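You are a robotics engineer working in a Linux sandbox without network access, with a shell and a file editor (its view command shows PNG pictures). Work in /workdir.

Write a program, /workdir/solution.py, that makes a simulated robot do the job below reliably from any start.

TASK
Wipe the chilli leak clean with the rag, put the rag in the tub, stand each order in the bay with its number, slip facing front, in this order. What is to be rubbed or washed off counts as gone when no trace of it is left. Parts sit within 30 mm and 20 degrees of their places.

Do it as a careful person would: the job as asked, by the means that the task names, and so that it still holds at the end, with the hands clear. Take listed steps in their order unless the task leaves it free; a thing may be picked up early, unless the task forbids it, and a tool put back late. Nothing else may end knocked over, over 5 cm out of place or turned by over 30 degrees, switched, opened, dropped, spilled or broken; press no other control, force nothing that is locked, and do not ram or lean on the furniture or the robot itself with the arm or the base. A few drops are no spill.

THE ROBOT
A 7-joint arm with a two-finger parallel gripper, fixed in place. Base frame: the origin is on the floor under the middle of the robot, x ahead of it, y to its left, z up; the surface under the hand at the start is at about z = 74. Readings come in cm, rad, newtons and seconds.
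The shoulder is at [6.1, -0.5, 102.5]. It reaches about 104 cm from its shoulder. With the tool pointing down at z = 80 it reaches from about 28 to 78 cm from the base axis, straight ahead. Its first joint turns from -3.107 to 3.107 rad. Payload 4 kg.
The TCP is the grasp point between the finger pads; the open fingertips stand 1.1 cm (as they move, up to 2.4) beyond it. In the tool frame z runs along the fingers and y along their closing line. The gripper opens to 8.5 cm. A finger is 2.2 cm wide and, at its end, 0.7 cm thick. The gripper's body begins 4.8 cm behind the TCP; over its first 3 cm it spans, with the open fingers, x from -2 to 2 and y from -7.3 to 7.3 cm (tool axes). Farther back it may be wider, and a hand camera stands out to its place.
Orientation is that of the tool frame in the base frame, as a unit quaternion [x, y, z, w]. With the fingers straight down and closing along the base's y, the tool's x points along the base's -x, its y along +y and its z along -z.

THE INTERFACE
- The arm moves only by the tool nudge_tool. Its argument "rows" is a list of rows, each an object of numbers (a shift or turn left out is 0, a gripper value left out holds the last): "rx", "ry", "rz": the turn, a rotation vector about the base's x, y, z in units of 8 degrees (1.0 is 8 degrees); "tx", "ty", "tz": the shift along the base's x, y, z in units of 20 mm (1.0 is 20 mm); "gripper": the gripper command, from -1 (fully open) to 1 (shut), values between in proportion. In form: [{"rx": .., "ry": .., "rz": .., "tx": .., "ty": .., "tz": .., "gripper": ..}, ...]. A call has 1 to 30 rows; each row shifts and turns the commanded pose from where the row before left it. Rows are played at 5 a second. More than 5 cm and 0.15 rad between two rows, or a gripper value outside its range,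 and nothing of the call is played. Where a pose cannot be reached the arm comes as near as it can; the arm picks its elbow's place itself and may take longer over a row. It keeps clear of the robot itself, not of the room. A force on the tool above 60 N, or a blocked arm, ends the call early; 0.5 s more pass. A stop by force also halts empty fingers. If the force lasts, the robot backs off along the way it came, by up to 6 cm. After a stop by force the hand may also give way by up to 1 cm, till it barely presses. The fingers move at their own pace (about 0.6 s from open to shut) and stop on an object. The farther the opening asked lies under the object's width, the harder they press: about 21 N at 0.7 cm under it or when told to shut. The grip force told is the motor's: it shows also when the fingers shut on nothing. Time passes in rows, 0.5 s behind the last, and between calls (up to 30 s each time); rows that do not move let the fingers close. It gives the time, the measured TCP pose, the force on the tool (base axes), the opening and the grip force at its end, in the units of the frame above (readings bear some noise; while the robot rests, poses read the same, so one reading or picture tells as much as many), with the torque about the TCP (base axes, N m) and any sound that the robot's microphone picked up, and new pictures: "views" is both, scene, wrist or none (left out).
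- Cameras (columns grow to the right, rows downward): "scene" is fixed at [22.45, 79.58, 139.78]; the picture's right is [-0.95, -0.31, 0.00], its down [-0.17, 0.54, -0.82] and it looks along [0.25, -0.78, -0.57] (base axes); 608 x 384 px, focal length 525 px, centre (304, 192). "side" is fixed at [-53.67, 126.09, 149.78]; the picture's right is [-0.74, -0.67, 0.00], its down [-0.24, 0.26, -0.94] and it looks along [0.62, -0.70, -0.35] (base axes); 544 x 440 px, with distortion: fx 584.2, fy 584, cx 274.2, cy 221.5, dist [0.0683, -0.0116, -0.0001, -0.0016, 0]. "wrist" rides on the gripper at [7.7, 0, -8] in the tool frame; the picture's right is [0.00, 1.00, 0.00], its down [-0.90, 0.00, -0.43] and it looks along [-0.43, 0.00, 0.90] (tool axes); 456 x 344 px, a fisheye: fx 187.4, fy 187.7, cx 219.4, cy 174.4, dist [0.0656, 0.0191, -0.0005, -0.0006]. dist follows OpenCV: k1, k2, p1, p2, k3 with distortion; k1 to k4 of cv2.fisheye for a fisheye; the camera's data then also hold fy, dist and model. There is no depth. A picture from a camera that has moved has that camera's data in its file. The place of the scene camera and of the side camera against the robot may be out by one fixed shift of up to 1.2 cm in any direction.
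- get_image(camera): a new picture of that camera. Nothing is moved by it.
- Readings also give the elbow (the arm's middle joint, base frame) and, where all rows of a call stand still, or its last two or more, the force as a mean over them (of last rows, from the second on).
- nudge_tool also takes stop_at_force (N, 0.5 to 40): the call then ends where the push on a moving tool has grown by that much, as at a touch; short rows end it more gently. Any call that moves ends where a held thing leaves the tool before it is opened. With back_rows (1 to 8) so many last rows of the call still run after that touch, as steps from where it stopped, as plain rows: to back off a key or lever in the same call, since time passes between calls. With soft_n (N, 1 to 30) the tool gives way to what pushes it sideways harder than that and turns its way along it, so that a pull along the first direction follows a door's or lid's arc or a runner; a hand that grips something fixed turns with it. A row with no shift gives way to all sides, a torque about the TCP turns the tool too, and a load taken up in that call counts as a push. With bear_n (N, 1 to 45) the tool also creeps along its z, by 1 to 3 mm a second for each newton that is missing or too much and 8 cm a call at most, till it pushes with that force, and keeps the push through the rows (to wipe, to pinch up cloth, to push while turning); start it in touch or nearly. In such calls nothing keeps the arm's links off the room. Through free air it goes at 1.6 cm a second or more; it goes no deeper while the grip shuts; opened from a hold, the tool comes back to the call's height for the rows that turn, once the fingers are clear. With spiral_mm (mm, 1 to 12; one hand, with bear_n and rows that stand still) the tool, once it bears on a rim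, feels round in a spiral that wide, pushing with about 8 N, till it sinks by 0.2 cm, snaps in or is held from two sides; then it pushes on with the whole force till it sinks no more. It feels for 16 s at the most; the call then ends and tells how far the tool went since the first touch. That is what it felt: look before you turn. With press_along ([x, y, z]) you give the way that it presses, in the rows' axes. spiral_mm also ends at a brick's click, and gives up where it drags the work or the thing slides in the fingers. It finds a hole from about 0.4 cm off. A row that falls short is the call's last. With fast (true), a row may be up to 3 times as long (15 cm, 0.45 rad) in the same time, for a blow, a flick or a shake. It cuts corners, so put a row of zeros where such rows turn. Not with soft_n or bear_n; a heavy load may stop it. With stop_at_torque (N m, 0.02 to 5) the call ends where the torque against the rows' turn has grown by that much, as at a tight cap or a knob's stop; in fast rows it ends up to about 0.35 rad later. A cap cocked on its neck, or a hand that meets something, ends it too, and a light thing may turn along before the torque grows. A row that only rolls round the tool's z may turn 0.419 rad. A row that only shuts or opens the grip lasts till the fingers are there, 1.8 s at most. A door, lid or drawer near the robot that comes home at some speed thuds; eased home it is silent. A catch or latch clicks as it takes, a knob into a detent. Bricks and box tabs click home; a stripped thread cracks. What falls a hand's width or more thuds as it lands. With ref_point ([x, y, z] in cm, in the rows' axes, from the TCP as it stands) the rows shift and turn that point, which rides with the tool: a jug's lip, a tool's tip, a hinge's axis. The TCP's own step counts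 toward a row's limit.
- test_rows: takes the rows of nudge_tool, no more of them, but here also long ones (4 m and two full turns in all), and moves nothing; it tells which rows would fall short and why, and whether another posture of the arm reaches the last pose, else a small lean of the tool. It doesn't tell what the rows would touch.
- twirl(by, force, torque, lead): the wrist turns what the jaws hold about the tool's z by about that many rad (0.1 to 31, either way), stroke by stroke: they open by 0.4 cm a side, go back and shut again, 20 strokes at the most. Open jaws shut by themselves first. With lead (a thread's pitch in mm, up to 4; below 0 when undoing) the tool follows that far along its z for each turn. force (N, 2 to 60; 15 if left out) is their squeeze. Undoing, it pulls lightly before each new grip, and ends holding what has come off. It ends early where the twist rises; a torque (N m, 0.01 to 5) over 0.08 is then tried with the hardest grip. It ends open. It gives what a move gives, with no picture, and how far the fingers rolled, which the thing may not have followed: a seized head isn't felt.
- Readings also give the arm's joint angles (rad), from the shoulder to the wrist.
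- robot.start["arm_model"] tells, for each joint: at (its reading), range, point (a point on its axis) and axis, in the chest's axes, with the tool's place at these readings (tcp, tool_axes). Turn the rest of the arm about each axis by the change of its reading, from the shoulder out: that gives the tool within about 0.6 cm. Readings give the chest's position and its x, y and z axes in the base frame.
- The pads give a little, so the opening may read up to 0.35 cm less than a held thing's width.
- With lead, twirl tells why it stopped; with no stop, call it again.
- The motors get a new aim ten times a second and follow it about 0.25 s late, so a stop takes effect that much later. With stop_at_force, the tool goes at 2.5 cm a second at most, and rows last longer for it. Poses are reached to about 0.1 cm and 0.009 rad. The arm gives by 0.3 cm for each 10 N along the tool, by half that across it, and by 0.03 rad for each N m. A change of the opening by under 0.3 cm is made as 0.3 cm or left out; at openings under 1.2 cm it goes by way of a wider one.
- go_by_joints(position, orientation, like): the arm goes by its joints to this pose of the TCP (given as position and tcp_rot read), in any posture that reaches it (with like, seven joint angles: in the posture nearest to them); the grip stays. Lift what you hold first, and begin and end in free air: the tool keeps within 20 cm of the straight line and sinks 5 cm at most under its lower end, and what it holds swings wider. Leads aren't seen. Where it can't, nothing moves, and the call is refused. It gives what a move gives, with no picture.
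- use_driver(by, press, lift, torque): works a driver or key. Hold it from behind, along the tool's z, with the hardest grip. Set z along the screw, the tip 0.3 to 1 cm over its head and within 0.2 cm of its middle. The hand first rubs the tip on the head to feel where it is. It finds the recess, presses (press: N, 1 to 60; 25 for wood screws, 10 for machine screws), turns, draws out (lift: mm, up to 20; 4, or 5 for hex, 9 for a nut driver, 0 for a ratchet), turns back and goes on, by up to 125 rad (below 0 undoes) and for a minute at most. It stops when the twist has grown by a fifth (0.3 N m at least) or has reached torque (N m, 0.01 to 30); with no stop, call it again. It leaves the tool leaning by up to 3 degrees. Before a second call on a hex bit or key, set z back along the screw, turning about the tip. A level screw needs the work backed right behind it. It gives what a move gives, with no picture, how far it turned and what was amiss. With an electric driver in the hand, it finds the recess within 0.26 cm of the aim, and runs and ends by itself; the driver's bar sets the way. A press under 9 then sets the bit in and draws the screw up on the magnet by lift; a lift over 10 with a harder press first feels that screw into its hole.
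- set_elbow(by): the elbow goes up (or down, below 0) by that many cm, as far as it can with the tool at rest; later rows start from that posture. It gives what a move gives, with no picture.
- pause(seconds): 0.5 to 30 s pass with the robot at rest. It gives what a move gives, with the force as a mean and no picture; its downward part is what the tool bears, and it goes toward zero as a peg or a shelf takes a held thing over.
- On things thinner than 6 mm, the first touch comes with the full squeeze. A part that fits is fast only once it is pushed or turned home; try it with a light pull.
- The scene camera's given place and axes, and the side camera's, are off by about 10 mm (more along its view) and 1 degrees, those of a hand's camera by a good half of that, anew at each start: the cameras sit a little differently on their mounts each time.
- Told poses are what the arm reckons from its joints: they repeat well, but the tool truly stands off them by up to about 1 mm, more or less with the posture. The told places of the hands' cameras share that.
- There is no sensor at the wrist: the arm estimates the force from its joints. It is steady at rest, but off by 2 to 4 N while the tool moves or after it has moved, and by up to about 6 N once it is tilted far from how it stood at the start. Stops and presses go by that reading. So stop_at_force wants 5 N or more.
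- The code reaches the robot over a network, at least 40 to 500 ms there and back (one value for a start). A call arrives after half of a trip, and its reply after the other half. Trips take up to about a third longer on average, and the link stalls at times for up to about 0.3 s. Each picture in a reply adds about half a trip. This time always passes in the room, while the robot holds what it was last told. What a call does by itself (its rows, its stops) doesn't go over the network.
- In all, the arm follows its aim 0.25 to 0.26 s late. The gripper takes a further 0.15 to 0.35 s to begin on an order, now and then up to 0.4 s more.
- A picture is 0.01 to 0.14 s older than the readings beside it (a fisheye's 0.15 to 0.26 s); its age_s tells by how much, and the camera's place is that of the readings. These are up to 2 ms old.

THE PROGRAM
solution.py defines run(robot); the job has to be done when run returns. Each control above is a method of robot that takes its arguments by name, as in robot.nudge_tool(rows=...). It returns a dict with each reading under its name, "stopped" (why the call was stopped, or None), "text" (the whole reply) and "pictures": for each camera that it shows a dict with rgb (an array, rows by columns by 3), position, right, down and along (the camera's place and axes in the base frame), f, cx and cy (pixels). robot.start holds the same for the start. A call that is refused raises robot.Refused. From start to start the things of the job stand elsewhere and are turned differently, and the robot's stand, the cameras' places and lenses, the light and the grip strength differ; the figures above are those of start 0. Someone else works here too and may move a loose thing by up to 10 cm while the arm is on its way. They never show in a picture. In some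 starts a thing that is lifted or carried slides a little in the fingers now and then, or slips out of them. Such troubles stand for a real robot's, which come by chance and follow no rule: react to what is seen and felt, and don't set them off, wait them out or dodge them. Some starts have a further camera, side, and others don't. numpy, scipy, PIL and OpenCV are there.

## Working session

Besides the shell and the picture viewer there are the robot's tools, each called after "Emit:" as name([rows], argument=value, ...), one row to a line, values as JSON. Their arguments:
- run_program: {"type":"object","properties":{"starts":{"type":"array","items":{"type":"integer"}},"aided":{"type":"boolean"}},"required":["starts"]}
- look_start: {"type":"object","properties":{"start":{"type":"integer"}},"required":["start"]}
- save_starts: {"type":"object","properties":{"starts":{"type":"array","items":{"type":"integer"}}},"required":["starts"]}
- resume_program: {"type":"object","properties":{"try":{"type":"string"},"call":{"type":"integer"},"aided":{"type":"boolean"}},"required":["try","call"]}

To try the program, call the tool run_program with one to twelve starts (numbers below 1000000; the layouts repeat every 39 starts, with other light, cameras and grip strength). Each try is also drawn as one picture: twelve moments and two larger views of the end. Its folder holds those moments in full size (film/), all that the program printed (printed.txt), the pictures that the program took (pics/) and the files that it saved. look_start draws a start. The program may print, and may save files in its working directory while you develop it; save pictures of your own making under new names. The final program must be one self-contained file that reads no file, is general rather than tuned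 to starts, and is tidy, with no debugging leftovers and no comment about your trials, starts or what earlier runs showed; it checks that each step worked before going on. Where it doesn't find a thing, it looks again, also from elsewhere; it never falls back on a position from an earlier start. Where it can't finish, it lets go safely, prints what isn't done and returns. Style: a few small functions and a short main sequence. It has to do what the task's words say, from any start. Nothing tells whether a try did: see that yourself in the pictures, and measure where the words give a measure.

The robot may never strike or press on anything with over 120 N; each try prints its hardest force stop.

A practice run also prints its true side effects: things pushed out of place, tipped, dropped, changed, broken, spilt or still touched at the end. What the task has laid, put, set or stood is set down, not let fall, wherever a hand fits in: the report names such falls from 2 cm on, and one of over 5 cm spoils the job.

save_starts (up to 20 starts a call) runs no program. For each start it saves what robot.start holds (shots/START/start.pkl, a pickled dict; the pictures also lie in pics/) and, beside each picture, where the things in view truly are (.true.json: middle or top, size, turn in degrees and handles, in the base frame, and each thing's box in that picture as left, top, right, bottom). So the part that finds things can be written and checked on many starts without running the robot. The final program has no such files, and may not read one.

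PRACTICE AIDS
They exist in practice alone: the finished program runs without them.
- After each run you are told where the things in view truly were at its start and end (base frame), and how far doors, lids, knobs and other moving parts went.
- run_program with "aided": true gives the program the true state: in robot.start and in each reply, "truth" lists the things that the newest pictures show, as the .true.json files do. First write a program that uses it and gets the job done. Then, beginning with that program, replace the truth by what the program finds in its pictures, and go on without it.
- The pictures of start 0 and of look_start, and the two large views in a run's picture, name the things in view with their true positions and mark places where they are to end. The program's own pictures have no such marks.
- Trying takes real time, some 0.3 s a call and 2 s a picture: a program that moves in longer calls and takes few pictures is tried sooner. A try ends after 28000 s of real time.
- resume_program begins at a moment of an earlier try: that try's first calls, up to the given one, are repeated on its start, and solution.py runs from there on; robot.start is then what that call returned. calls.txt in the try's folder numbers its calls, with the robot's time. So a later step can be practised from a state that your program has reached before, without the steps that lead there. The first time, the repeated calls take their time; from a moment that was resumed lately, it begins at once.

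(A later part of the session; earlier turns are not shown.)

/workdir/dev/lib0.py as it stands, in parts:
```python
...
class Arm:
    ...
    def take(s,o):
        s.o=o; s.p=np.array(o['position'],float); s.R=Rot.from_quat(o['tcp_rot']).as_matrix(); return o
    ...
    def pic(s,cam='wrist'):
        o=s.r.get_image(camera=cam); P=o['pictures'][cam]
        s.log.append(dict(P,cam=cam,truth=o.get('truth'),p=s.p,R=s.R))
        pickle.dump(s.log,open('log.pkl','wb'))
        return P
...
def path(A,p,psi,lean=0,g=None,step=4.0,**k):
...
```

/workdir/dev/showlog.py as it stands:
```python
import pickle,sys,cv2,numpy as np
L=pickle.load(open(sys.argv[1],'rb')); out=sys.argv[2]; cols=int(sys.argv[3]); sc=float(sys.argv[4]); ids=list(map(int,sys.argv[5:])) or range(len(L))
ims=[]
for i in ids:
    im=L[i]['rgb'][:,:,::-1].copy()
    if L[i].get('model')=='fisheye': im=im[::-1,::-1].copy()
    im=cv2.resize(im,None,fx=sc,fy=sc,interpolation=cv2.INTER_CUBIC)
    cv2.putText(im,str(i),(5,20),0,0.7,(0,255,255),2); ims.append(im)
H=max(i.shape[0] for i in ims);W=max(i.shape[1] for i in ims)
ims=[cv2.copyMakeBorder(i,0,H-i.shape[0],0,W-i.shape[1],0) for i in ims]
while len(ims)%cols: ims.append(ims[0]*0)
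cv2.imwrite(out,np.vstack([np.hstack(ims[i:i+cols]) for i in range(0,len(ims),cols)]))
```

Emit:
run_program(starts=[0], aided=true)

```text
start 0: the program ran to its end; ended at 73 s after 67 calls; force stops 1, the hardest at 125 N; side effects: none; picture: runs/004_start0/film.png
truly, at the start (base frame, cm): rag middle [42.0, 32.1, 75.2], its own corners [[37.5, 38.6, 74.3], [37.0, 37.5, 74.9], [34.8, 37.0, 74.3], [36.2, 38.1, 75.8]], 31% lying open; chilli leak middle [59.4, 11.2, 77.8], turned -90.0 degrees; tub top [41.8, -11.5, 74.4], turned -90.0 degrees; order eleven bag middle [60.9, -4.4, 86.8], turned -86.0 degrees; order twelve bag middle [59.5, -16.6, 86.8], turned -27.0 degrees; order thirteen bag middle [61.8, 32.5, 86.8], turned -89.0 degrees; order fourteen bag middle [59.5, 7.6, 86.8], turned -169.0 degrees; order fifteen bag middle [60.4, 18.1, 86.8], turned -87.0 degrees; tub middle [41.8, -11.5, 75.8], turned -90.0 degrees
truly, at the end (base frame, cm): rag middle [42.0, 32.1, 75.2], its own corners [[37.5, 38.6, 74.3], [37.0, 37.5, 74.9], [34.8, 37.0, 74.3], [36.2, 38.1, 75.8]], 31% lying open; chilli leak middle [59.4, 11.2, 77.8], turned -90.0 degrees; tub top [41.8, -11.5, 74.4], turned -90.0 degrees; order eleven bag middle [39.3, 3.8, 83.1], turned -2.0 degrees; order twelve bag middle [59.5, -16.6, 86.8], turned -27.0 degrees; order thirteen bag middle [61.8, 32.5, 86.8], turned -89.0 degrees; order fourteen bag middle [39.1, 13.0, 83.1], turned 180.0 degrees; order fifteen bag middle [39.0, 21.6, 83.1], turned 0.0 degrees; tub middle [41.8, -11.5, 75.8], turned -90.0 degrees
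der eleven bag', 'centre': [60.9, -4.4, 88.3], 'size': [9.6, 5.6, 18.1], 'yaw': -86.0, 'tilt': 0, 'foot_top_z': [79.2, 97.4]}]
path [50.5 -4.4 94.8] -86 0 -> [50.52 -4.34 94.74] None F [-1.7, 0.5, -2.0] w 0.73 19.8 q [-0.08, 0.421, 0.026, 1.655, -0.01, 1.066, -1.396] el [23.09, -1.9, 140.9] t 55.9
path [50.   4.5 94.8] 0 0 -> [50.11  4.55 94.79] None F [-2.0, -0.7, -1.6] w 0.73 19.6 q [-0.152, 0.445, -0.363, 1.653, 0.173, 1.08, -0.258] el [23.59, -3.3, 140.6] t 58.9
path [39.   4.5 94.8] 0 0 -> [38.95  4.5  94.76] stopped in row 5: the held thing left the tool; the commanded pose is now the measured one F [-2.7, 0.6, -0.1] w 0.0 15.6 q [-0.195, 0.201, -0.389, 2.0, 0.099, 0.951, -0.244] el [13.8, -2.1, 143.81] t 60.5
path [39.   4.5 90.2] 0 0 -> [39.45  4.58 93.14] stopped in row 3: the force on the tool passed its limit at 125 N (the readings are from after the stop); the commanded pose is now the measured one F [0.9, 1.8, 4.7] w 0.0 15.8 q [-0.176, 0.234, -0.379, 2.023, 0.122, 0.892, -0.271] el [15.31, -2.19, 143.49] t 61.8
path [39.   4.5 88.8] 0 0 -> [39.54  4.69 93.47] stopped in row 1: the force on the tool changed by as much as was asked; the commanded pose now lies on the row's line, as far along as the tool got F [-0.4, 1.2, 3.9] w 0.0 16.1 q [-0.175, 0.229, -0.379, 2.016, 0.119, 0.902, -0.271] el [15.09, -2.21, 143.5] t 62.6
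time: 63.8
position: [39.47, 4.65, 93.51]
tcp_rot: [1.0, 0.0, 0.007, 0.003]
contact_force: [-2.7, 2.5, 4.8]
mean force: [-1.55, 2.4, 6.7]
torque: [-0.19, -0.47, -0.03]
grip_width: 0.0
finger_force: 16.2
joint angles: [-0.176, 0.23, -0.38, 2.012, 0.119, 0.906, -0.267]
elbow: [15.09, -2.21, 143.5]
chest position: [-0.03, 0.01, 102.48]
chest axes: [[1.0, 0.0, 0.0003], [0.0, 1.0, -0.0001], [-0.0003, 0.0001, 1.0]]
stops so far: 1, the hardest at 125 N
grip 0 4.25 0.2 [-2.6, -0.2, 3.6] None
path [ 39.    4.5 101. ] 0 0 -> [ 38.73   4.33 100.34] None F [-1.1, -0.5, 1.1] w 4.2 0.2 q [-0.213, 0.127, -0.379, 1.88, 0.049, 1.15, -0.185] el [10.91, -1.61, 144.21] t 67.7
[{'name': 'order eleven bag', 'centre': [39.3, 3.8, 83.1], 'size': [9.6, 5.6, 18.1], 'yaw': -2.0, 'tilt': 0, 'foot_top_z': [74.0, 92.1]}]
path [ 53.  10. 101.] 0 0 -> [ 53.09   9.98 100.97] None F [-2.5, 1.1, 1.3] w 8.47 0.0 q [-0.026, 0.468, -0.361, 1.4, 0.159, 1.304, -0.342] el [24.8, -1.1, 140.11] t 69.7
path [58.  5. 95.] 90 0 -> [57.98  4.94 95.01] None F [-1.8, 0.2, -1.1] w 8.47 0.1 q [-0.291, 0.684, -0.703, 1.356, 0.447, 1.258, 1.134] el [31.0, -8.22, 135.28] t 72.8
```

```bash
cd /workdir; grep -v -E '^(chest|elbow|tcp_rot|joint)' runs/004_start0/printed.txt | cut -c1-260 | head -120;  python3 dev/showlog.py runs/004_start0/log.pkl dev/a.png 4 1 0 2 3 4 5 6 7 8 9 11 12 13 18 19 20 21
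```

```text
time: 3.1
position: [42.99, 10.04, 110.06]
contact_force: [-2.3, -0.1, 0.7]
torque: [-0.02, -0.45, 0.02]
grip_width: 8.51
finger_force: 0.2
path [ 59.5   7.6 101. ] 11 0 -> [ 59.52   7.58 100.86] None F [-1.8, -0.2, 0.2] w 5.13 0.1 q [-0.037, 0.606, -0.333, 1.169, 0.192, 1.391, -0.086] el [29.69, -1.43, 137.19] t 6.7
path [59.5  7.6 93.3] 11 0 -> [59.46  7.64 93.41] None F [-2.8, -0.6, 3.5] w 5.13 0.0 q [-0.031, 0.663, -0.312, 1.314, 0.208, 1.199, -0.108] el [31.69, -1.42, 135.81] t 7.8
grip 1 0.84 19.0 [-3.0, -0.4, 1.5] None
time: 10.5
position: [59.45, 7.61, 93.32]
contact_force: [-2.7, -0.3, 1.5]
mean force: [-3.08, -0.44, 1.59]
torque: [0.01, -0.37, -0.04]
grip_width: 0.79
finger_force: 19.2
path [59.5  7.6 94.8] 11 0 -> [59.56  7.62 94.8 ] None F [-1.8, 1.7, -1.4] w 0.79 19.2 q [-0.031, 0.654, -0.316, 1.285, 0.204, 1.239, -0.094] el [31.39, -1.4, 136.02] t 11.4
time: 12.6
position: [59.59, 7.62, 94.84]
contact_force: [-1.9, 2.4, -1.1]
mean force: [-1.96, 2.29, -1.06]
torque: [-0.21, -0.25, -0.14]
grip_width: 0.79
finger_force: 19.5
[{'name': 'order fourteen bag', 'centre': [59.6, 7.7, 88.3], 'size': [9.6, 5.6, 18.1], 'yaw': -169.0, 'tilt': 0, 'foot_top_z': [79.2, 97.4]}]
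path [50.5  7.6 94.8] 11 0 -> [50.43  7.63 94.89] None F [-1.5, 0.0, -2.8] w 0.79 19.3 q [-0.065, 0.45, -0.339, 1.635, 0.168, 1.079, -0.126] el [24.09, -1.71, 140.41] t 14.2
path [50.  13.  94.8] 0 0 -> [50.04 13.02 94.71] None F [-2.1, 1.3, -0.7] w 0.79 19.4 q [0.08, 0.468, -0.297, 1.606, 0.145, 1.087, -0.421] el [24.8, 0.99, 140.11] t 15.4
path [39.  13.  94.8] 0 0 -> [38.96 13.04 94.86] None F [-1.0, 1.7, -2.1] w 0.79 19.3 q [0.105, 0.246, -0.332, 1.934, 0.101, 0.977, -0.478] el [16.1, 0.48, 143.29] t 17.0
path [39.  13.  90.2] 0 0 -> [39.02 12.97 90.2 ] None F [-1.3, 1.1, -1.3] w 0.79 19.0 q [0.091, 0.328, -0.347, 2.012, 0.143, 0.826, -0.524] el [19.3, 0.6, 142.41] t 18.2
path [39.  13.  88.8] 0 0 -> [39.07 13.05 89.63] stopped in row 4: the force on the tool changed by as much as was asked; the commanded pose now lies on the row's line, as far along as the tool got F [-2.6, 2.0, -1.9] w 0.79 19.6 q [0.106, 0.339, -0.34, 2.018,
time: 20.7
position: [39.09, 13.04, 89.65]
contact_force: [-2.4, 1.8, -1.8]
mean force: [-2.47, 1.8, -1.89]
torque: [-0.21, -0.34, 0.1]
grip_width: 0.79
finger_force: 19.6
grip 0 4.29 0.0 [-2.2, 1.2, 0.2] None
path [ 39.  13. 101.] 0 0 -> [ 38.94  12.98 100.98] None F [-3.9, -1.4, -0.7] w 4.29 0.0 q [0.066, 0.173, -0.363, 1.805, 0.07, 1.176, -0.445] el [13.02, -0.12, 144.01] t 23.1
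[{'name': 'order fourteen bag', 'centre': [39.1, 13.0, 83.1], 'size': [9.6, 5.6, 18.1], 'yaw': 180.0, 'tilt': 0, 'foot_top_z': [74.0, 92.1]}]
path [ 60.4  18.1 101. ] -87 0 -> [ 60.54  18.22 100.95] None F [-3.1, 2.6, -1.3] w 5.08 0.1 q [0.325, 0.672, 0.009, 1.011, -0.005, 1.457, -1.836] el [31.01, 7.79, 135.42] t 26.2
path [60.4 18.1 93.3] -87 0 -> [60.38 18.05 93.32] None F [-2.1, 0.3, 1.0] w 5.08 0.1 q [0.307, 0.71, -0.021, 1.19, 0.014, 1.237, -1.845] el [32.33, 7.82, 134.4] t 27.3
grip 1 0.79 19.0 [-1.1, 0.8, 0.9] None
time: 30.2
position: [60.34, 18.06, 93.29]
contact_force: [-0.8, 0.8, 1.0]
mean force: [-1.04, 0.71, 1.0]
torque: [-0.11, -0.16, 0.08]
grip_width: 0.79
finger_force: 19.8
path [60.4 18.1 94.8] -87 0 -> [60.37 18.06 94.77] None F [-2.2, -0.4, -2.8] w 0.79 19.8 q [0.309, 0.702, -0.017, 1.157, 0.012, 1.283, -1.843] el [32.0, 7.71, 134.61] t 31.1
time: 32.3
position: [60.38, 18.05, 94.79]
contact_force: [-2.2, -0.6, -2.9]
mean force: [-2.22, -0.55, -2.76]
torque: [0.11, -0.21, -0.16]
grip_width: 0.79
finger_force: 19.6
[{'name': 'order fifteen bag', 'centre': [60.4, 18.1, 88.3], 'size': [9.6, 5.6, 18.1], 'yaw': -87.0, 'tilt': 0, 'foot_top_z': [79.2, 97.4]}]
path [50.5 18.1 94.8] -87 0 -> [50.47 18.08 94.84] None F [-2.8, -0.7, -2.5] w 0.79 19.6 q [0.37, 0.49, -0.019, 1.536, 0.009, 1.115, -1.918] el [24.6, 6.7, 139.6] t 33.9
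path [50.  21.5 94.8] 0 0 -> [50.07 21.63 94.88] None F [-2.6, 0.8, -3.3] w 0.79 19.3 q [0.208, 0.548, -0.4, 1.487, 0.229, 1.15, -0.642] el [27.39, 3.9, 138.49] t 36.9
path [39.  21.5 94.8] 0 0 -> [38.91 21.45 94.76] None F [-1.5, 0.3, -3.0] w 0.79 19.0 q [0.241, 0.347, -0.436, 1.813, 0.164, 1.021, -0.735] el [19.8, 2.8, 142.1] t 38.5
path [39.  21.5 90.2] 0 0 -> [39.09 21.54 90.16] None F [-2.5, 0.9, -2.2] w 0.79 19.3 q [0.278, 0.415, -0.405, 1.89, 0.215, 0.876, -0.792] el [22.3, 4.01, 141.08] t 39.6
path [39.  21.5 88.8] 0 0 -> [39.07 21.51 89.6 ] stopped in row 5: the force on the tool changed by as much as was asked; the commanded pose now lies on the row's line, as far along as the tool got F [-2.4, 2.0, -1.9] w 0.79 19.3 q [0.271, 0.422, -0.405, 1.901
time: 42.4
position: [39.08, 21.52, 89.62]
contact_force: [-2.4, 1.8, -2.0]
mean force: [-2.48, 1.89, -1.89]
torque: [-0.23, -0.29, -0.05]
grip_width: 0.79
finger_force: 19.8
grip 0 4.29 0.2 [-2.0, 1.8, 1.0] None
path [ 39.   21.5 101. ] 0 0 -> [ 38.94  21.52 100.94] None F [-1.7, -0.8, 0.3] w 4.29 0.0 q [0.241, 0.274, -0.433, 1.688, 0.124, 1.208, -0.7] el [17.01, 2.1, 143.01] t 45.0
[{'name': 'order fifteen bag', 'centre': [39.0, 21.6, 83.1], 'size': [9.6, 5.6, 18.1], 'yaw': 0.0, 'tilt': 0, 'foot_top_z': [74.0, 92.1]}]
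path [ 60.9  -4.4 101. ] -86 0 -> [ 60.93  -4.47 101.01] None F [-0.4, 0.4, 0.2] w 5.08 0.0 q [-0.077, 0.611, 0.012, 1.119, -0.007, 1.414, -1.417] el [29.99, -2.4, 136.9] t 48.1
path [60.9 -4.4 93.3] -86 0 -> [60.91 -4.36 93.33] None F [-3.6, 0.1, 0.9] w 5.08 0.1 q [-0.073, 0.656, 0.017, 1.288, -0.012, 1.192, -1.407] el [31.59, -2.41, 135.81] t 49.2
grip 1 0.77 19.6 [-2.4, 0.8, 0.7] None
time: 52.0
position: [60.88, -4.37, 93.28]
contact_force: [-2.3, 0.6, 0.7]
mean force: [-2.28, 0.86, 0.78]
torque: [-0.16, -0.3, -0.11]
grip_width: 0.73
finger_force: 19.6
path [60.9 -4.4 94.8] -86 0 -> [60.84 -4.43 94.83] None F [-2.5, 0.7, -0.3] w 0.73 19.3 q [-0.073, 0.644, 0.019, 1.264, -0.012, 1.232, -1.405] el [31.19, -2.41, 136.09] t 52.9
time: 54.0
position: [60.86, -4.4, 94.84]
contact_force: [-2.4, 0.7, -0.4]
mean force: [-2.31, 0.73, -0.28]
torque: [-0.04, -0.46, -0.08]
grip_width: 0.73
finger_force: 19.2
[{'name': 'order eleven bag', 'centre': [60.9, -4.4, 88.3], 'size': [9.6, 5.6, 18.1], 'yaw': -86.0, 'tilt': 0, 'foot_top_z': [79.2, 97.4]}]
path [50.5 -4.4 94.8] -86 0 -> [50.52 -4.34 94.74] None F [-1.7, 0.5, -2.0] w 0.73 19.8 q [-0.08, 0.421, 0.026, 1.655, -0.01, 1.066, -1.396] el [23.09, -1.9, 140.9] t 55.9
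path [50.   4.5 94.8] 0 0 -> [50.11  4.55 94.79] None F [-2.0, -0.7, -1.6] w 0.73 19.6 q [-0.152, 0.445, -0.363, 1.653, 0.173, 1.08, -0.258] el [23.59, -3.3, 140.6] t 58.9
path [39.   4.5 94.8] 0 0 -> [38.95  4.5  94.76] stopped in row 5: the held thing left the tool; the commanded pose is now the measured one F [-2.7, 0.6, -0.1] w 0.0 15.6 q [-0.195, 0.201, -0.389, 2.0, 0.099, 0.951, -0.244] el [13.8, -2.1, 143.81] t 60.5
path [39.   4.5 90.2] 0 0 -> [39.45  4.58 93.14] stopped in row 3: the force on the tool passed its limit at 125 N (the readings are from after the stop); the commanded pose is now the measured one F [0.9, 1.8, 4.7] w 0.0 15.8 q [-0.176, 0.234, -0.379, 2.023, 
path [39.   4.5 88.8] 0 0 -> [39.54  4.69 93.47] stopped in row 1: the force on the tool changed by as much as was asked; the commanded pose now lies on the row's line, as far along as the tool got F [-0.4, 1.2, 3.9] w 0.0 16.1 q [-0.175, 0.229, -0.379, 2.016,
time: 63.8
position: [39.47, 4.65, 93.51]
contact_force: [-2.7, 2.5, 4.8]
mean force: [-1.55, 2.4, 6.7]
torque: [-0.19, -0.47, -0.03]
grip_width: 0.0
finger_force: 16.2
stops so far: 1, the hardest at 125 N
grip 0 4.25 0.2 [-2.6, -0.2, 3.6] None
path [ 39.    4.5 101. ] 0 0 -> [ 38.73   4.33 100.34] None F [-1.1, -0.5, 1.1] w 4.2 0.2 q [-0.213, 0.127, -0.379, 1.88, 0.049, 1.15, -0.185] el [10.91, -1.61, 144.21] t 67.7
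[{'name': 'order eleven bag', 'centre': [39.3, 3.8, 83.1], 'size': [9.6, 5.6, 18.1], 'yaw': -2.0, 'tilt': 0, 'foot_top_z': [74.0, 92.1]}]
path [ 53.  10. 101.] 0 0 -> [ 53.09   9.98 100.97] None F [-2.5, 1.1, 1.3] w 8.47 0.0 q [-0.026, 0.468, -0.361, 1.4, 0.159, 1.304, -0.342] el [24.8, -1.1, 140.11] t 69.7
path [58.  5. 95.] 90 0 -> [57.98  4.94 95.01] None F [-1.8, 0.2, -1.1] w 8.47 0.1 q [-0.291, 0.684, -0.703, 1.356, 0.447, 1.258, 1.134] el [31.0, -8.22, 135.28] t 72.8
```

View /workdir/dev/a.png

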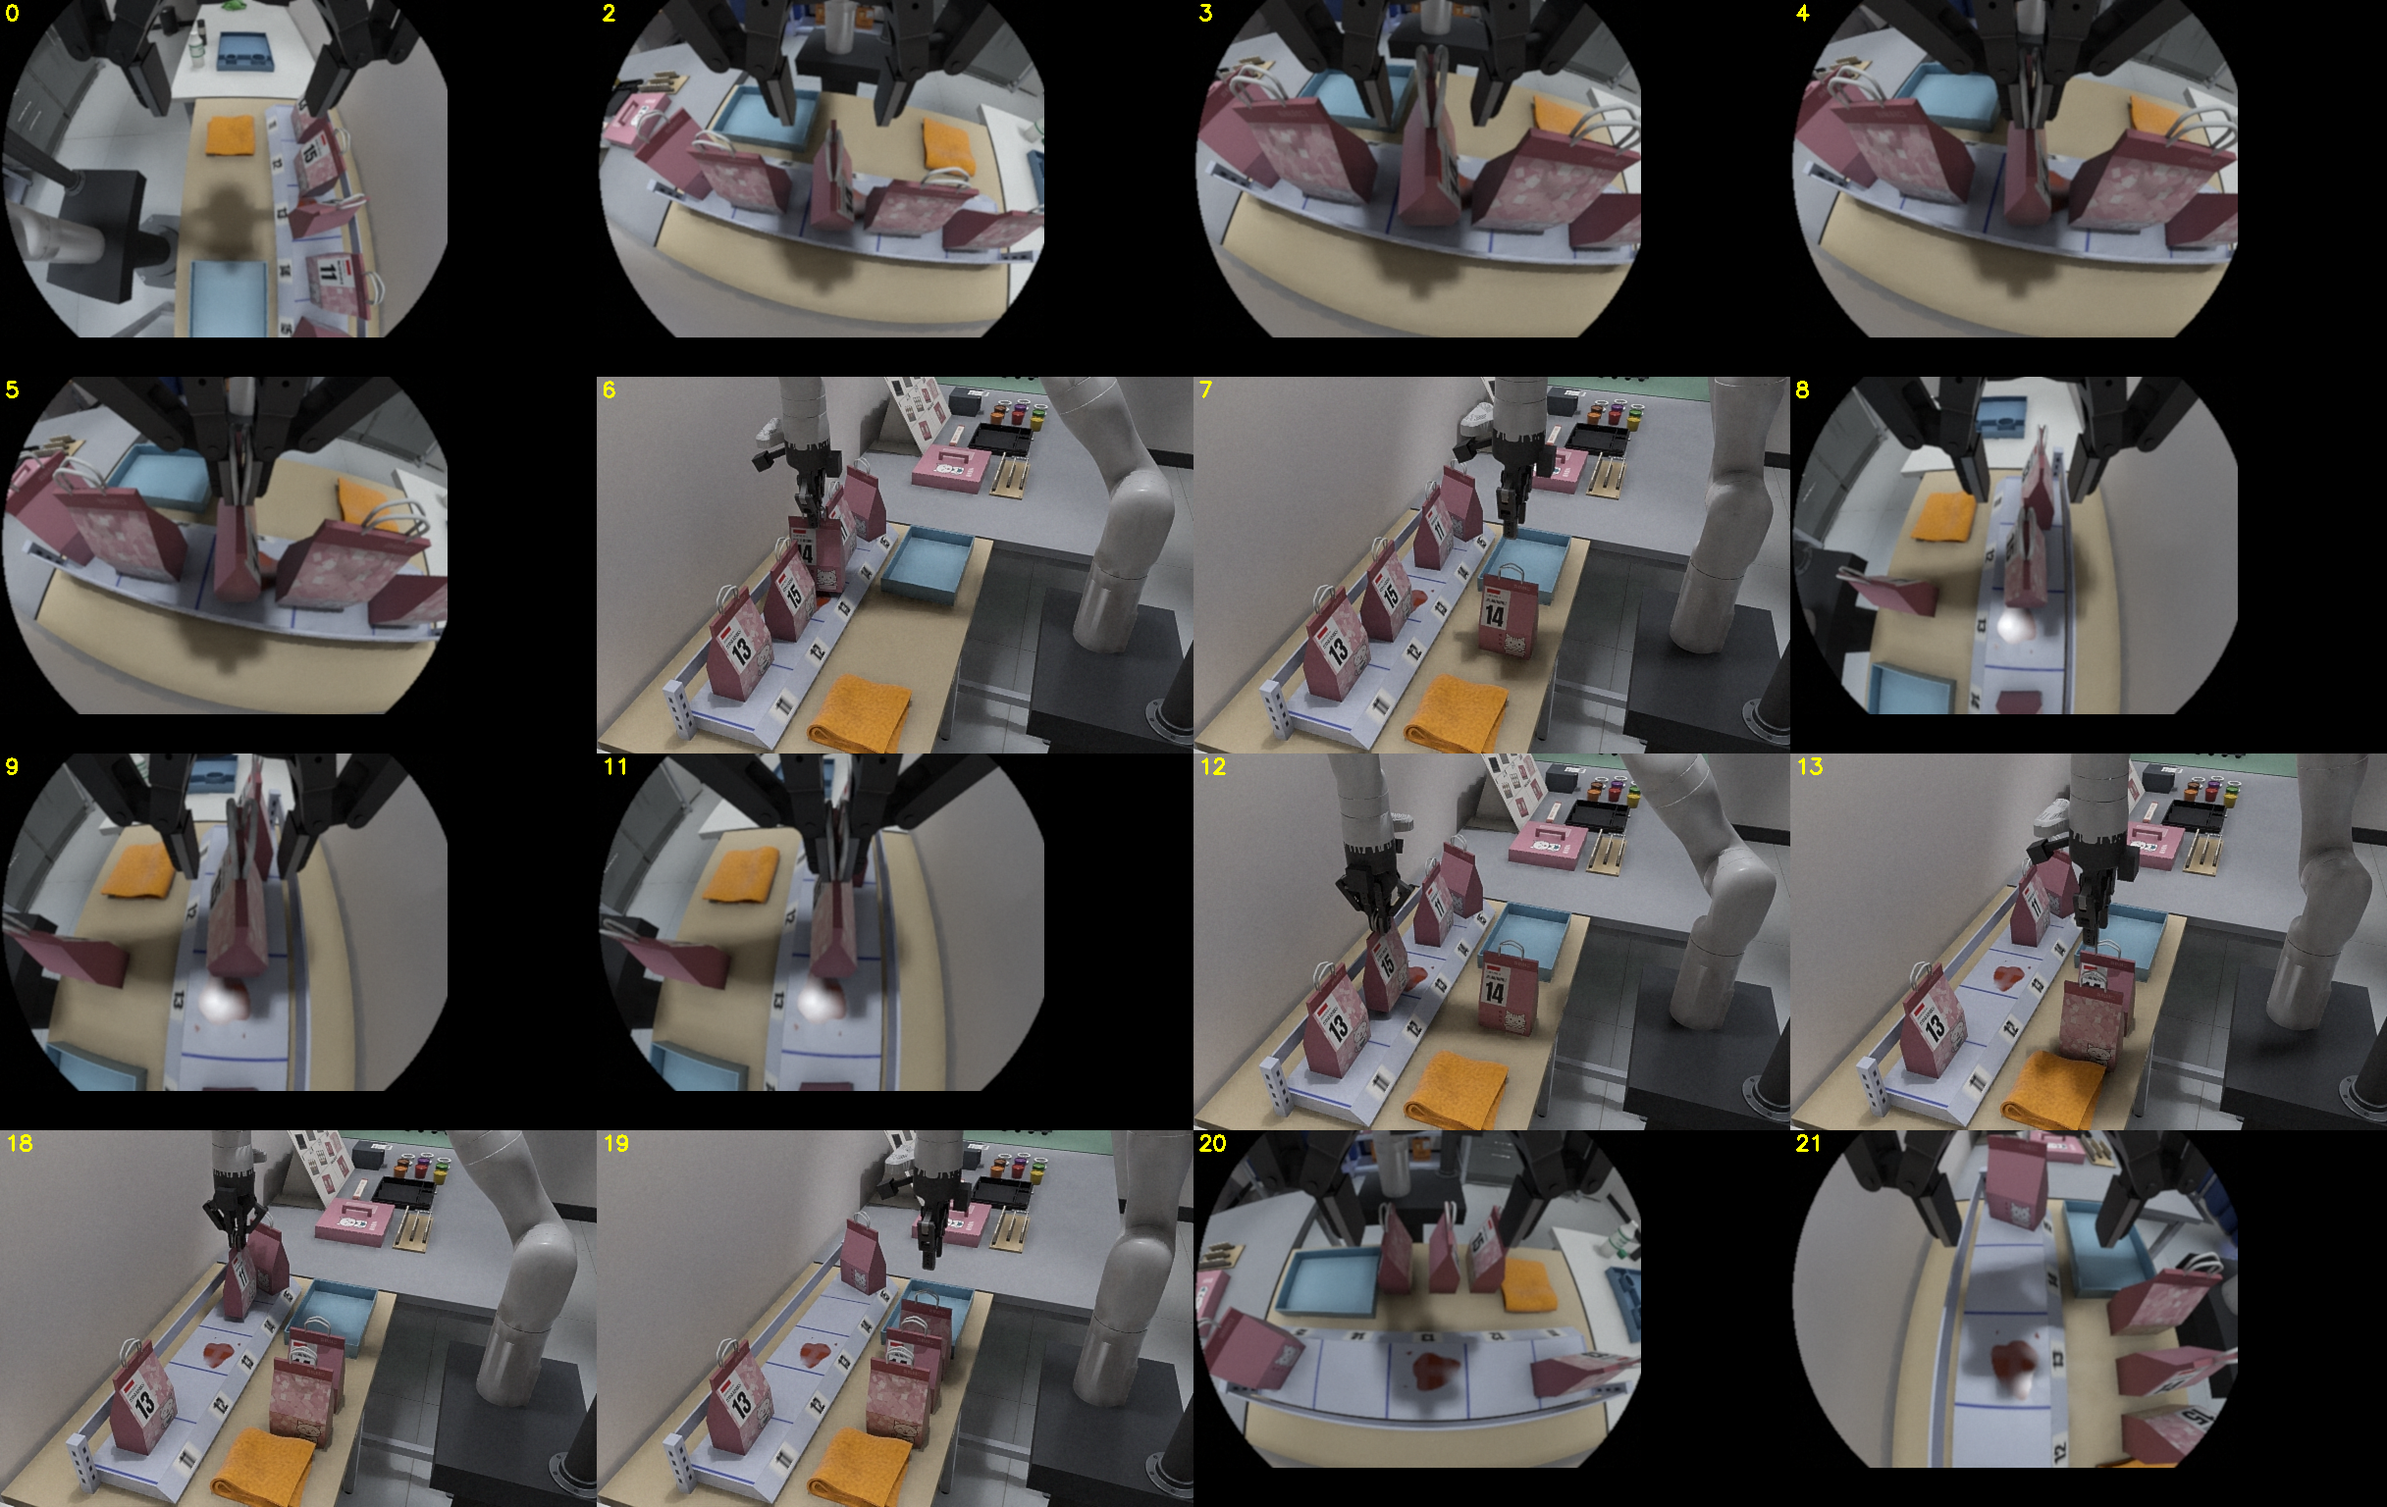

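```bash
cd /workdir; cat dev/lib0.py > solution.py; cat >> solution.py <<'E'
def rag(A): print([x for x in A.log[-1]['truth'] if 'rag' in x['name'] or 'leak' in x['name']])
def run(robot):
    A=Arm(robot); A.psi=90;A.lean=0
    o=np.array([61,10,0.])
    path(A,o+[-3,0,90],0); A.pic()
    path(A,o+[-3,0,101],90);
    c=np.array([41.6,32,0])
    path(A,c+[0,0,101],90);
    path(A,c+[0,0,90],90); A.pic()
    path(A,c+[0,0,80],90); A.pic()
    path(A,c+[0,0,74],90,step=0.5,stop_at_force=6); A.pic()
    A.take(robot.nudge_tool(rows=[dict(gripper=-1)]*3+[dict(gripper=g) for g in np.linspace(-1,1,8).tolist()]+[dict(gripper=1)]*3,bear_n=12)); print(A.o['text']); A.pic(); A.pic('scene')
    path(A,c+[0,0,80],90,step=2); A.pic(); A.pic('scene'); rag(A)
    path(A,c+[0,0,86],90,step=2); A.pic(); A.pic('scene'); A.pic('side'); rag(A)
    path(A,c+[0,0,94],90,step=2); A.pic(); A.pic('scene'); A.pic('side'); rag(A)
E
```

```text
(no output)
```

Emit:
resume_program(try="004_start0", call=67, aided=true)

```text
start 0: the program ran to its end; ended at 97 s after 24 calls; force stops 1, the hardest at 125 N; side effects: cloth orange is still touched; picture: runs/005_start0/film.png
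truly, at the start (base frame, cm): rag middle [42.0, 32.1, 75.2], its own corners [[37.5, 38.6, 74.3], [37.0, 37.5, 74.9], [34.8, 37.0, 74.3], [36.2, 38.1, 75.8]], 31% lying open; chilli leak middle [59.4, 11.2, 77.8], turned -90.0 degrees; tub top [41.8, -11.5, 74.4], turned -90.0 degrees; order eleven bag middle [60.9, -4.4, 86.8], turned -86.0 degrees; order twelve bag middle [59.5, -16.6, 86.8], turned -27.0 degrees; order thirteen bag middle [61.8, 32.5, 86.8], turned -89.0 degrees; order fourteen bag middle [59.5, 7.6, 86.8], turned -169.0 degrees; order fifteen bag middle [60.4, 18.1, 86.8], turned -87.0 degrees; tub middle [41.8, -11.5, 75.8], turned -90.0 degrees
truly, at the end (base frame, cm): rag middle [41.8, 32.0, 91.2], its own corners [[42.0, 38.2, 90.5], [40.7, 37.4, 89.9], [39.3, 37.0, 88.7], [38.5, 37.9, 91.3]], 15% lying open; chilli leak middle [59.4, 11.2, 77.8], turned -90.0 degrees; tub top [41.8, -11.5, 74.4], turned -90.0 degrees; order eleven bag middle [39.3, 3.8, 83.1], turned -2.0 degrees; order twelve bag middle [59.5, -16.6, 86.8], turned -27.0 degrees; order thirteen bag middle [61.8, 32.5, 86.8], turned -89.0 degrees; order fourteen bag middle [39.1, 13.0, 83.1], turned 180.0 degrees; order fifteen bag middle [39.0, 21.6, 83.1], turned 0.0 degrees; cleaner bottle middle [28.5, 68.0, 81.0], turned 0.0 degrees
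ped in row 10: the force on the tool changed by as much as was asked; the commanded pose now lies on the row's line, as far along as the tool got F [-1.6, -0.2, 2.5] w 8.56 0.4 q [0.4, 0.85, -0.531, 1.724, 0.609, 0.735, 0.326] el [35.2, 11.6, 130.51] t 86.3
time: 91.8
position: [42.01, 32.23, 77.61]
tcp_rot: [0.705, 0.709, 0.005, 0.004]
contact_force: [-0.3, 0.6, 13.1]
mean force: [-0.96, -0.7, 13.47]
torque: [0.0, -0.49, -0.1]
grip_width: 2.6
finger_force: 19.2
joint angles: [0.396, 0.833, -0.541, 1.714, 0.6, 0.757, 0.339]
elbow: [34.71, 11.31, 130.98]
joints allow a turn about the tool's z of: [4.887, -3.142]
chest position: [-0.02, -0.0, 102.48]
chest axes: [[1.0, 0.0, 0.0001], [0.0, 1.0, 0.0001], [-0.0001, -0.0001, 1.0]]
stops so far: 1, the hardest at 125 N
path [41.6 32.  80. ] 90 0 -> [41.26 31.7  79.27] None F [-1.5, -0.3, -1.1] w 2.11 19.9 q [0.374, 0.803, -0.569, 1.714, 0.562, 0.805, 0.36] el [34.19, 10.4, 132.01] t 93.5
[{'name': 'rag', 'centre': [41.5, 31.7, 76.8], 'corners': [[36.8, 27.0, 76.1], [45.1, 26.3, 76.0], [45.2, 36.8, 74.9], [38.2, 37.6, 76.6]], 'top_z': 80.8, 'own_corners': [[41.5, 37.8, 75.8], [40.3, 37.1, 75.3], [38.6, 36.6, 74.3], [38.2, 37.6, 76.6]], 'lies_open': 0.17}, {'name': 'chilli leak', 'centre': [59.4, 11.2, 77.8], 'size': [11.5, 8.5, 0.1], 'yaw': -90.0, 'tilt': 0, 'foot_top_z': [77.7, 77.8]}]
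path [41.6 32.  86. ] 90 0 -> [41.57 32.01 86.06] None F [-1.0, -0.1, -1.1] w 2.11 20.5 q [0.33, 0.7, -0.637, 1.651, 0.482, 0.951, 0.429] el [31.61, 8.1, 134.89] t 95.2
[{'name': 'rag', 'centre': [41.7, 32.0, 83.4], 'corners': [[37.2, 27.3, 82.8], [44.8, 26.2, 82.0], [45.1, 36.7, 82.1], [38.5, 37.9, 83.5]], 'top_z': 87.5, 'own_corners': [[41.9, 38.2, 82.7], [40.6, 37.4, 82.1], [39.2, 37.0, 80.9], [38.5, 37.9, 83.5]], 'lies_open': 0.14}, {'name': 'chilli leak', 'centre': [59.4, 11.2, 77.8], 'size': [11.5, 8.5, 0.1], 'yaw': -90.0, 'tilt': 0, 'foot_top_z': [77.7, 77.8]}]
path [41.6 32.  94. ] 90 0 -> [41.63 32.06 93.96] None F [-2.4, 0.3, -2.6] w 2.11 20.6 q [0.309, 0.6, -0.686, 1.534, 0.401, 1.155, 0.496] el [28.49, 6.5, 137.4] t 96.9
[{'name': 'rag', 'centre': [41.8, 32.1, 91.2], 'corners': [[37.2, 27.3, 90.7], [44.9, 26.3, 90.0], [45.1, 36.7, 89.9], [38.5, 37.9, 91.3]], 'top_z': 95.4, 'own_corners': [[42.0, 38.2, 90.5], [40.7, 37.4, 90.0], [39.3, 37.0, 88.7], [38.5, 37.9, 91.3]], 'lies_open': 0.15}, {'name': 'chilli leak', 'centre': [59.4, 11.2, 77.8], 'size': [11.5, 8.5, 0.1], 'yaw': -90.0, 'tilt': 0, 'foot_top_z': [77.7, 77.8]}]
```

```bash
cd /workdir; grep -v -E '^(chest|elbow|tcp_rot|joint)' runs/005_start0/printed.txt | cut -c1-300 | head -8;  python3 dev/showlog.py runs/005_start0/log.pkl dev/a.png 4 1 0 1 2 3 4 6 8 11 5 7 9 12
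```

```text
path [58. 10. 90.] 0 0 -> [57.98  9.94 89.93] None F [-3.1, 0.2, -2.0] w 8.47 0.1 q [0.016, 0.67, -0.293, 1.421, 0.202, 1.079, -0.346] el [31.99, -0.13, 135.59] t 75.9
path [ 58.  10. 101.] 90 0 -> [ 57.98  10.06 101.  ] None F [-3.0, 0.4, -0.5] w 8.47 0.0 q [-0.176, 0.653, -0.714, 1.203, 0.415, 1.426, 1.082] el [30.69, -5.12, 136.21] t 79.0
path [ 41.6  32.  101. ] 90 0 -> [ 41.64  31.94 100.95] None F [-0.5, 0.6, -0.9] w 8.47 0.0 q [0.293, 0.539, -0.728, 1.393, 0.358, 1.349, 0.538] el [26.6, 5.5, 138.79] t 81.0
path [41.6 32.  90. ] 90 0 -> [41.55 32.07 90.06] None F [-1.5, -0.7, 0.7] w 8.47 0.0 q [0.302, 0.649, -0.689, 1.604, 0.454, 1.051, 0.452] el [30.21, 6.82, 136.21] t 82.2
path [41.6 32.  80. ] 90 0 -> [41.6  32.02 79.97] None F [-2.4, 0.4, -0.1] w 8.47 0.1 q [0.372, 0.794, -0.578, 1.705, 0.567, 0.815, 0.358] el [34.0, 10.18, 132.19] t 83.7
path [41.6 32.  74. ] 90 0 -> [41.71 32.   76.49] stopped in row 10: the force on the tool changed by as much as was asked; the commanded pose now lies on the row's line, as far along as the tool got F [-1.6, -0.2, 2.5] w 8.56 0.4 q [0.4, 0.85, -0.531, 1.724, 0.609, 0.735, 0.326] el [35.2, 11.6, 130
time: 91.8
position: [42.01, 32.23, 77.61]
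```

View /workdir/dev/a.png

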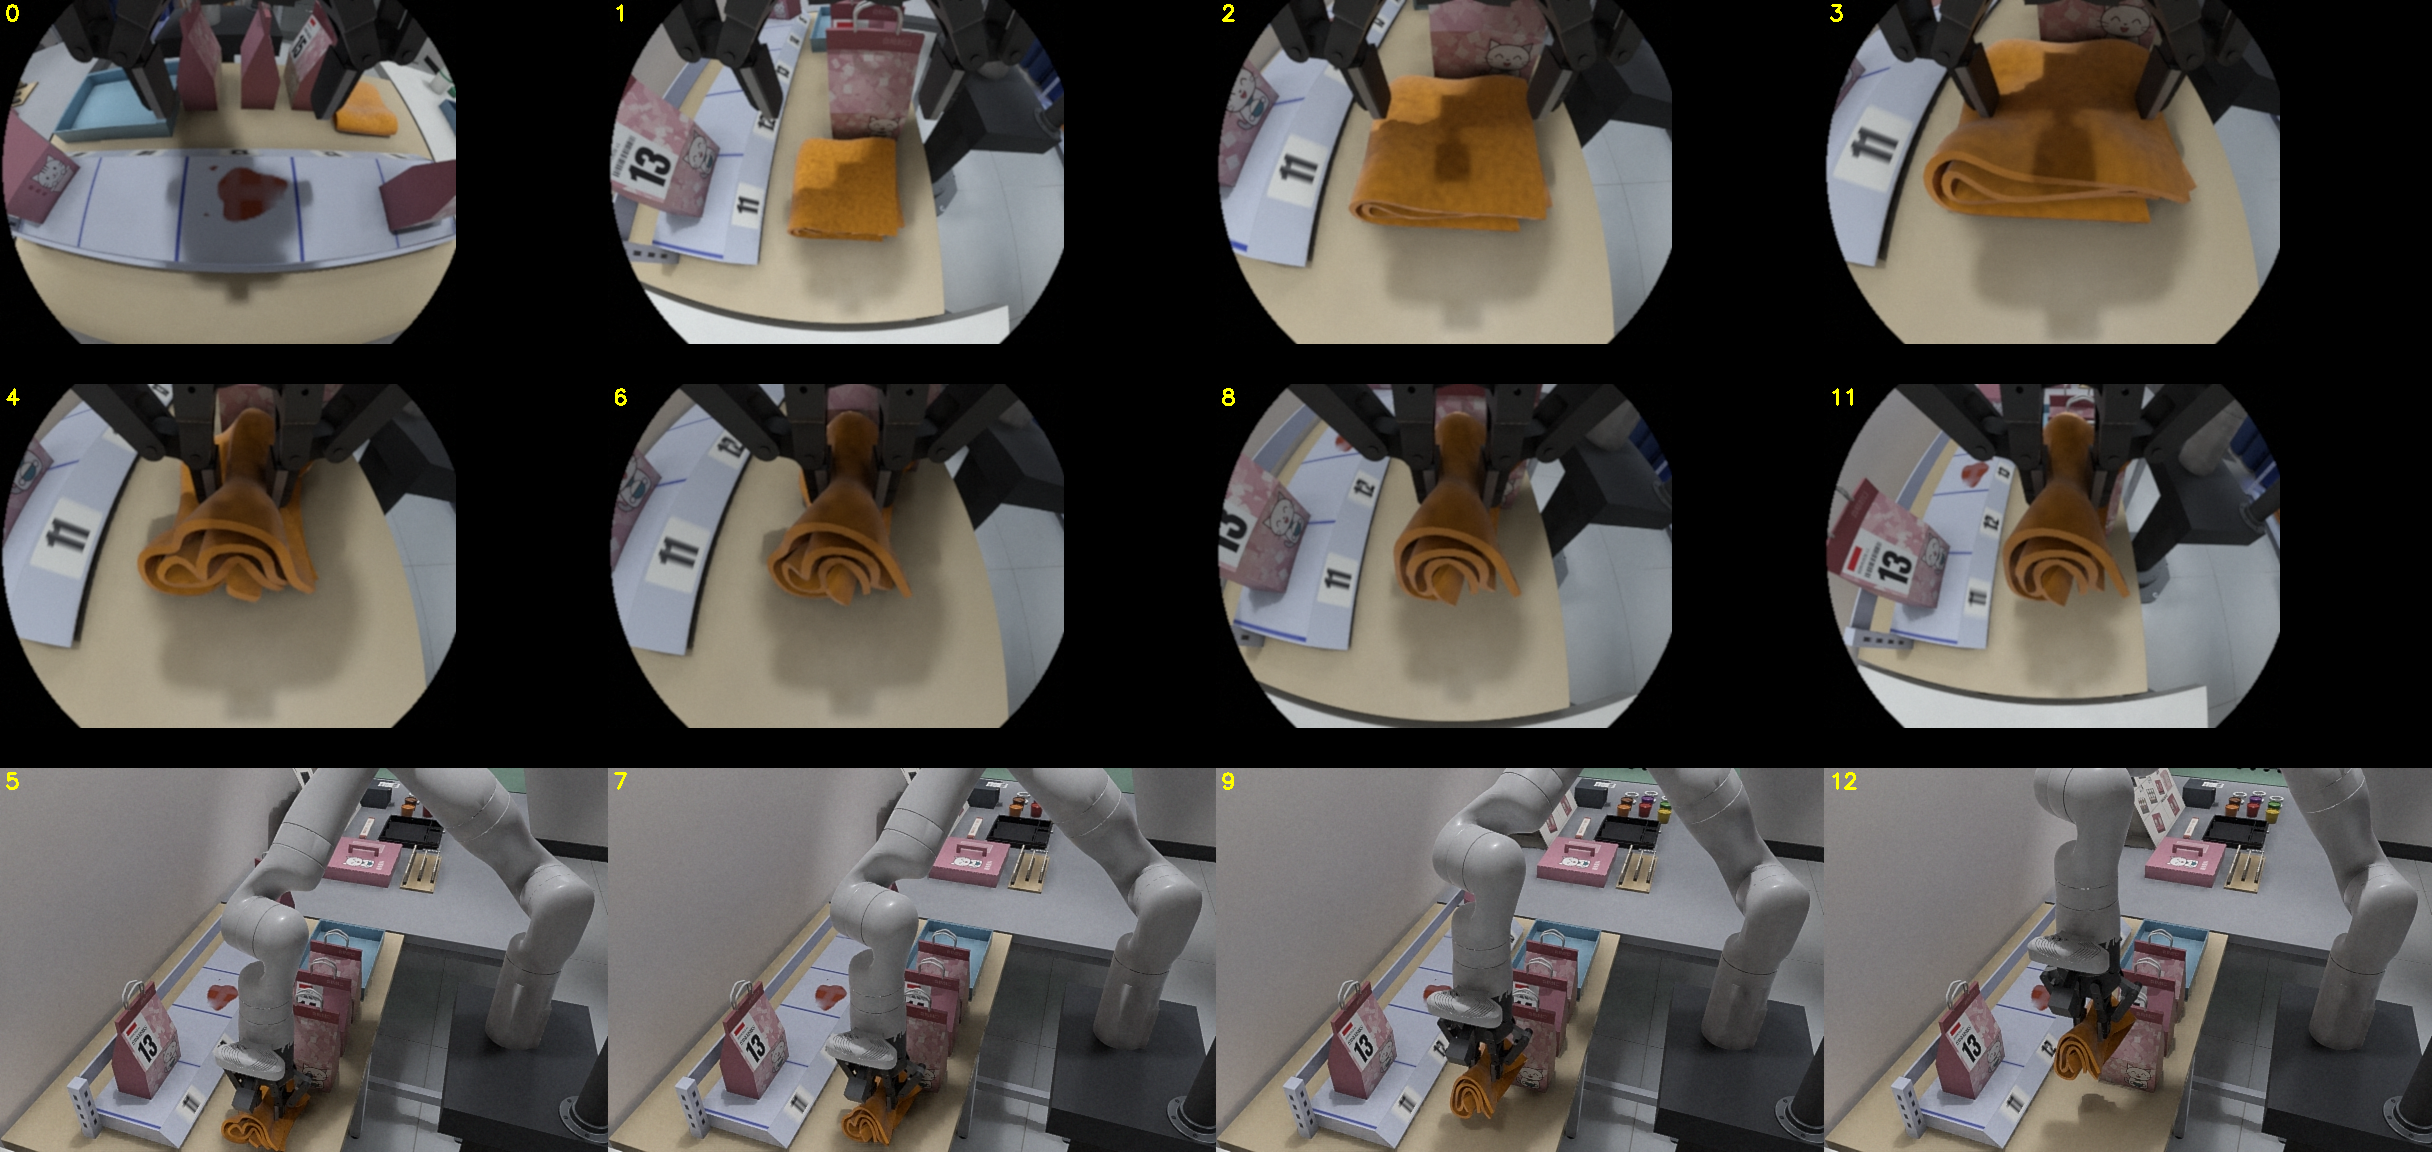

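```bash
cd /workdir; cat dev/lib0.py > solution.py; cat >> solution.py <<'E'
def rag(A): print([x for x in A.log[-1]['truth'] if 'rag' in x['name'] or 'leak' in x['name']])
def rub(A,pts,step=1.5,n=10):
    rows=[];p0=A.p.copy()
    for q in pts:
        p1=np.array([q[0],q[1],p0[2]]); rows+=A.rows(p1,A.R,step,p0=p0); p0=p1
    for i in range(0,len(rows),30):
        o=A.take(A.r.nudge_tool(rows=[{a:float(b) for a,b in r.items()} for r in rows[i:i+30]],bear_n=n))
        print('rub',A.p,o['stopped'],o['contact_force'],o['grip_width'],o['time'])
def run(robot):
    A=Arm(robot); A.psi=90;A.lean=0
    o=np.array([61,10,0.])
    path(A,o+[-12,22,103],90); path(A,o+[-2,1,103],90)
    for k in range(3):
        path(A,o+[-2,1,85],90); A.pic()
        path(A,o+[-2,1,80],90,step=0.5,stop_at_force=5)
        xs=[(-2,),(-4.5,),(0.5,)][k]
        rub(A,[o[:2]+[xs[0],6],o[:2]+[xs[0],-4],o[:2]+[xs[0],1]]); A.pic(); A.pic('scene')
        path(A,A.p+[0,0,8],90)
        path(A,o+[-2,-7,93],90); A.pic();A.pic('scene'); rag(A)
E
```

```text
(no output)
```

Emit:
resume_program(try="005_start0", call=91, aided=true)

```text
start 0: the program ran to its end; ended at 130 s after 32 calls; force stops 0; side effects: cloth orange is still touched; picture: runs/006_start0/film.png
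truly, at the start (base frame, cm): rag middle [42.0, 32.1, 75.2], its own corners [[37.5, 38.6, 74.3], [37.0, 37.5, 74.9], [34.8, 37.0, 74.3], [36.2, 38.1, 75.8]], 31% lying open; chilli leak middle [59.4, 11.2, 77.8], turned -90.0 degrees; tub top [41.8, -11.5, 74.4], turned -90.0 degrees; order eleven bag middle [60.9, -4.4, 86.8], turned -86.0 degrees; order twelve bag middle [59.5, -16.6, 86.8], turned -27.0 degrees; order thirteen bag middle [61.8, 32.5, 86.8], turned -89.0 degrees; order fourteen bag middle [59.5, 7.6, 86.8], turned -169.0 degrees; order fifteen bag middle [60.4, 18.1, 86.8], turned -87.0 degrees; tub middle [41.8, -11.5, 75.8], turned -90.0 degrees
truly, at the end (base frame, cm): rag middle [59.1, 2.9, 90.3], its own corners [[58.0, 9.0, 89.4], [56.8, 8.0, 89.4], [55.7, 7.8, 88.5], [55.6, 8.8, 90.6]], 16% lying open; tub top [41.8, -11.5, 74.4], turned -90.0 degrees; order eleven bag middle [39.3, 3.8, 83.1], turned -2.0 degrees; order twelve bag middle [59.5, -16.6, 86.8], turned -27.0 degrees; order thirteen bag middle [61.8, 32.5, 86.8], turned -89.0 degrees; order fourteen bag middle [39.1, 13.0, 83.1], turned 180.0 degrees; order fifteen bag middle [39.0, 21.6, 83.1], turned 0.0 degrees; tub middle [41.8, -11.5, 75.8], turned -90.0 degrees
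-1.6, 89.8], [62.4, -2.8, 89.0], [62.5, 7.5, 89.0], [56.0, 8.9, 90.4]], 'top_z': 94.4, 'own_corners': [[59.3, 9.2, 89.4], [58.1, 8.4, 88.9], [56.7, 8.0, 87.8], [56.0, 8.9, 90.4]], 'lies_open': 0.14}]
path [59. 11. 85.] 90 0 -> [59.01 11.05 84.97] None F [-2.4, -0.9, -1.0] w 2.11 20.3 q [-0.113, 0.822, -0.585, 1.417, 0.487, 1.049, 1.0] el [36.31, -4.12, 131.4] t 111.7
path [59. 11. 80.] 90 0 -> [59.02 11.07 82.63] stopped in row 7: the force on the tool changed by as much as was asked; the commanded pose now lies on the row's line, as far along as the tool got F [-2.1, 1.2, 1.9] w 2.11 19.9 q [-0.108, 0.852, -0.567, 1.443, 0.503, 0.993, 0.988] el [37.2, -4.02, 130.49] t 113.8
rub [56.6  10.7  81.62] None [-4.4, -4.2, 9.9] 2.16 117.4
path [56.6 10.7 89.6] 90 0 -> [56.44 10.89 89.07] None F [-1.0, -0.4, 0.1] w 2.11 19.7 q [-0.147, 0.721, -0.611, 1.471, 0.431, 1.087, 1.03] el [33.1, -4.6, 134.3] t 118.7
path [59.  3. 93.] 90 0 -> [59.07  3.05 93.08] None F [-2.4, 0.1, -0.9] w 2.11 19.9 q [-0.283, 0.705, -0.618, 1.351, 0.41, 1.215, 1.208] el [31.72, -8.11, 134.8] t 119.8
[{'name': 'rag', 'centre': [59.2, 2.9, 90.3], 'corners': [[54.6, -1.5, 89.8], [62.4, -2.8, 89.2], [62.8, 7.4, 89.2], [55.7, 8.8, 90.5]], 'top_z': 94.5, 'own_corners': [[57.8, 8.9, 89.7], [57.1, 8.1, 89.3], [56.2, 7.9, 88.1], [55.7, 8.8, 90.5]], 'lies_open': 0.15}]
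path [59. 11. 85.] 90 0 -> [58.94 11.01 84.88] None F [-3.1, 1.0, -0.9] w 2.11 19.9 q [-0.103, 0.813, -0.56, 1.424, 0.464, 1.037, 1.019] el [36.1, -3.78, 131.58] t 121.4
path [59. 11. 80.] 90 0 -> [59.1  11.03 82.24] stopped in row 8: the force on the tool changed by as much as was asked; the commanded pose now lies on the row's line, as far along as the tool got F [-2.2, 1.8, 3.1] w 2.11 20.2 q [-0.093, 0.85, -0.538, 1.447, 0.485, 0.977, 1.004] el [37.2, -3.49, 130.5] t 123.8
rub [61.67 10.6  81.7 ] None [-1.8, -3.7, 6.9] 2.11 127.4
path [61.7 10.6 89.7] 90 0 -> [61.39 10.88 89.01] None F [-2.2, -0.8, -1.1] w 2.11 19.6 q [-0.093, 0.817, -0.562, 1.257, 0.419, 1.197, 1.096] el [36.29, -3.49, 131.52] t 128.7
path [59.  3. 93.] 90 0 -> [58.95  3.03 93.07] None F [-0.8, 1.3, -1.8] w 2.11 19.5 q [-0.271, 0.693, -0.588, 1.36, 0.387, 1.201, 1.222] el [31.49, -7.72, 135.09] t 129.8
[{'name': 'rag', 'centre': [59.1, 2.9, 90.3], 'corners': [[54.5, -1.6, 89.9], [62.4, -2.8, 89.3], [62.8, 7.2, 89.2], [55.6, 8.8, 90.6]], 'top_z': 94.5, 'own_corners': [[58.0, 9.0, 89.4], [56.8, 8.0, 89.4], [55.7, 7.8, 88.5], [55.6, 8.8, 90.6]], 'lies_open': 0.16}]
```

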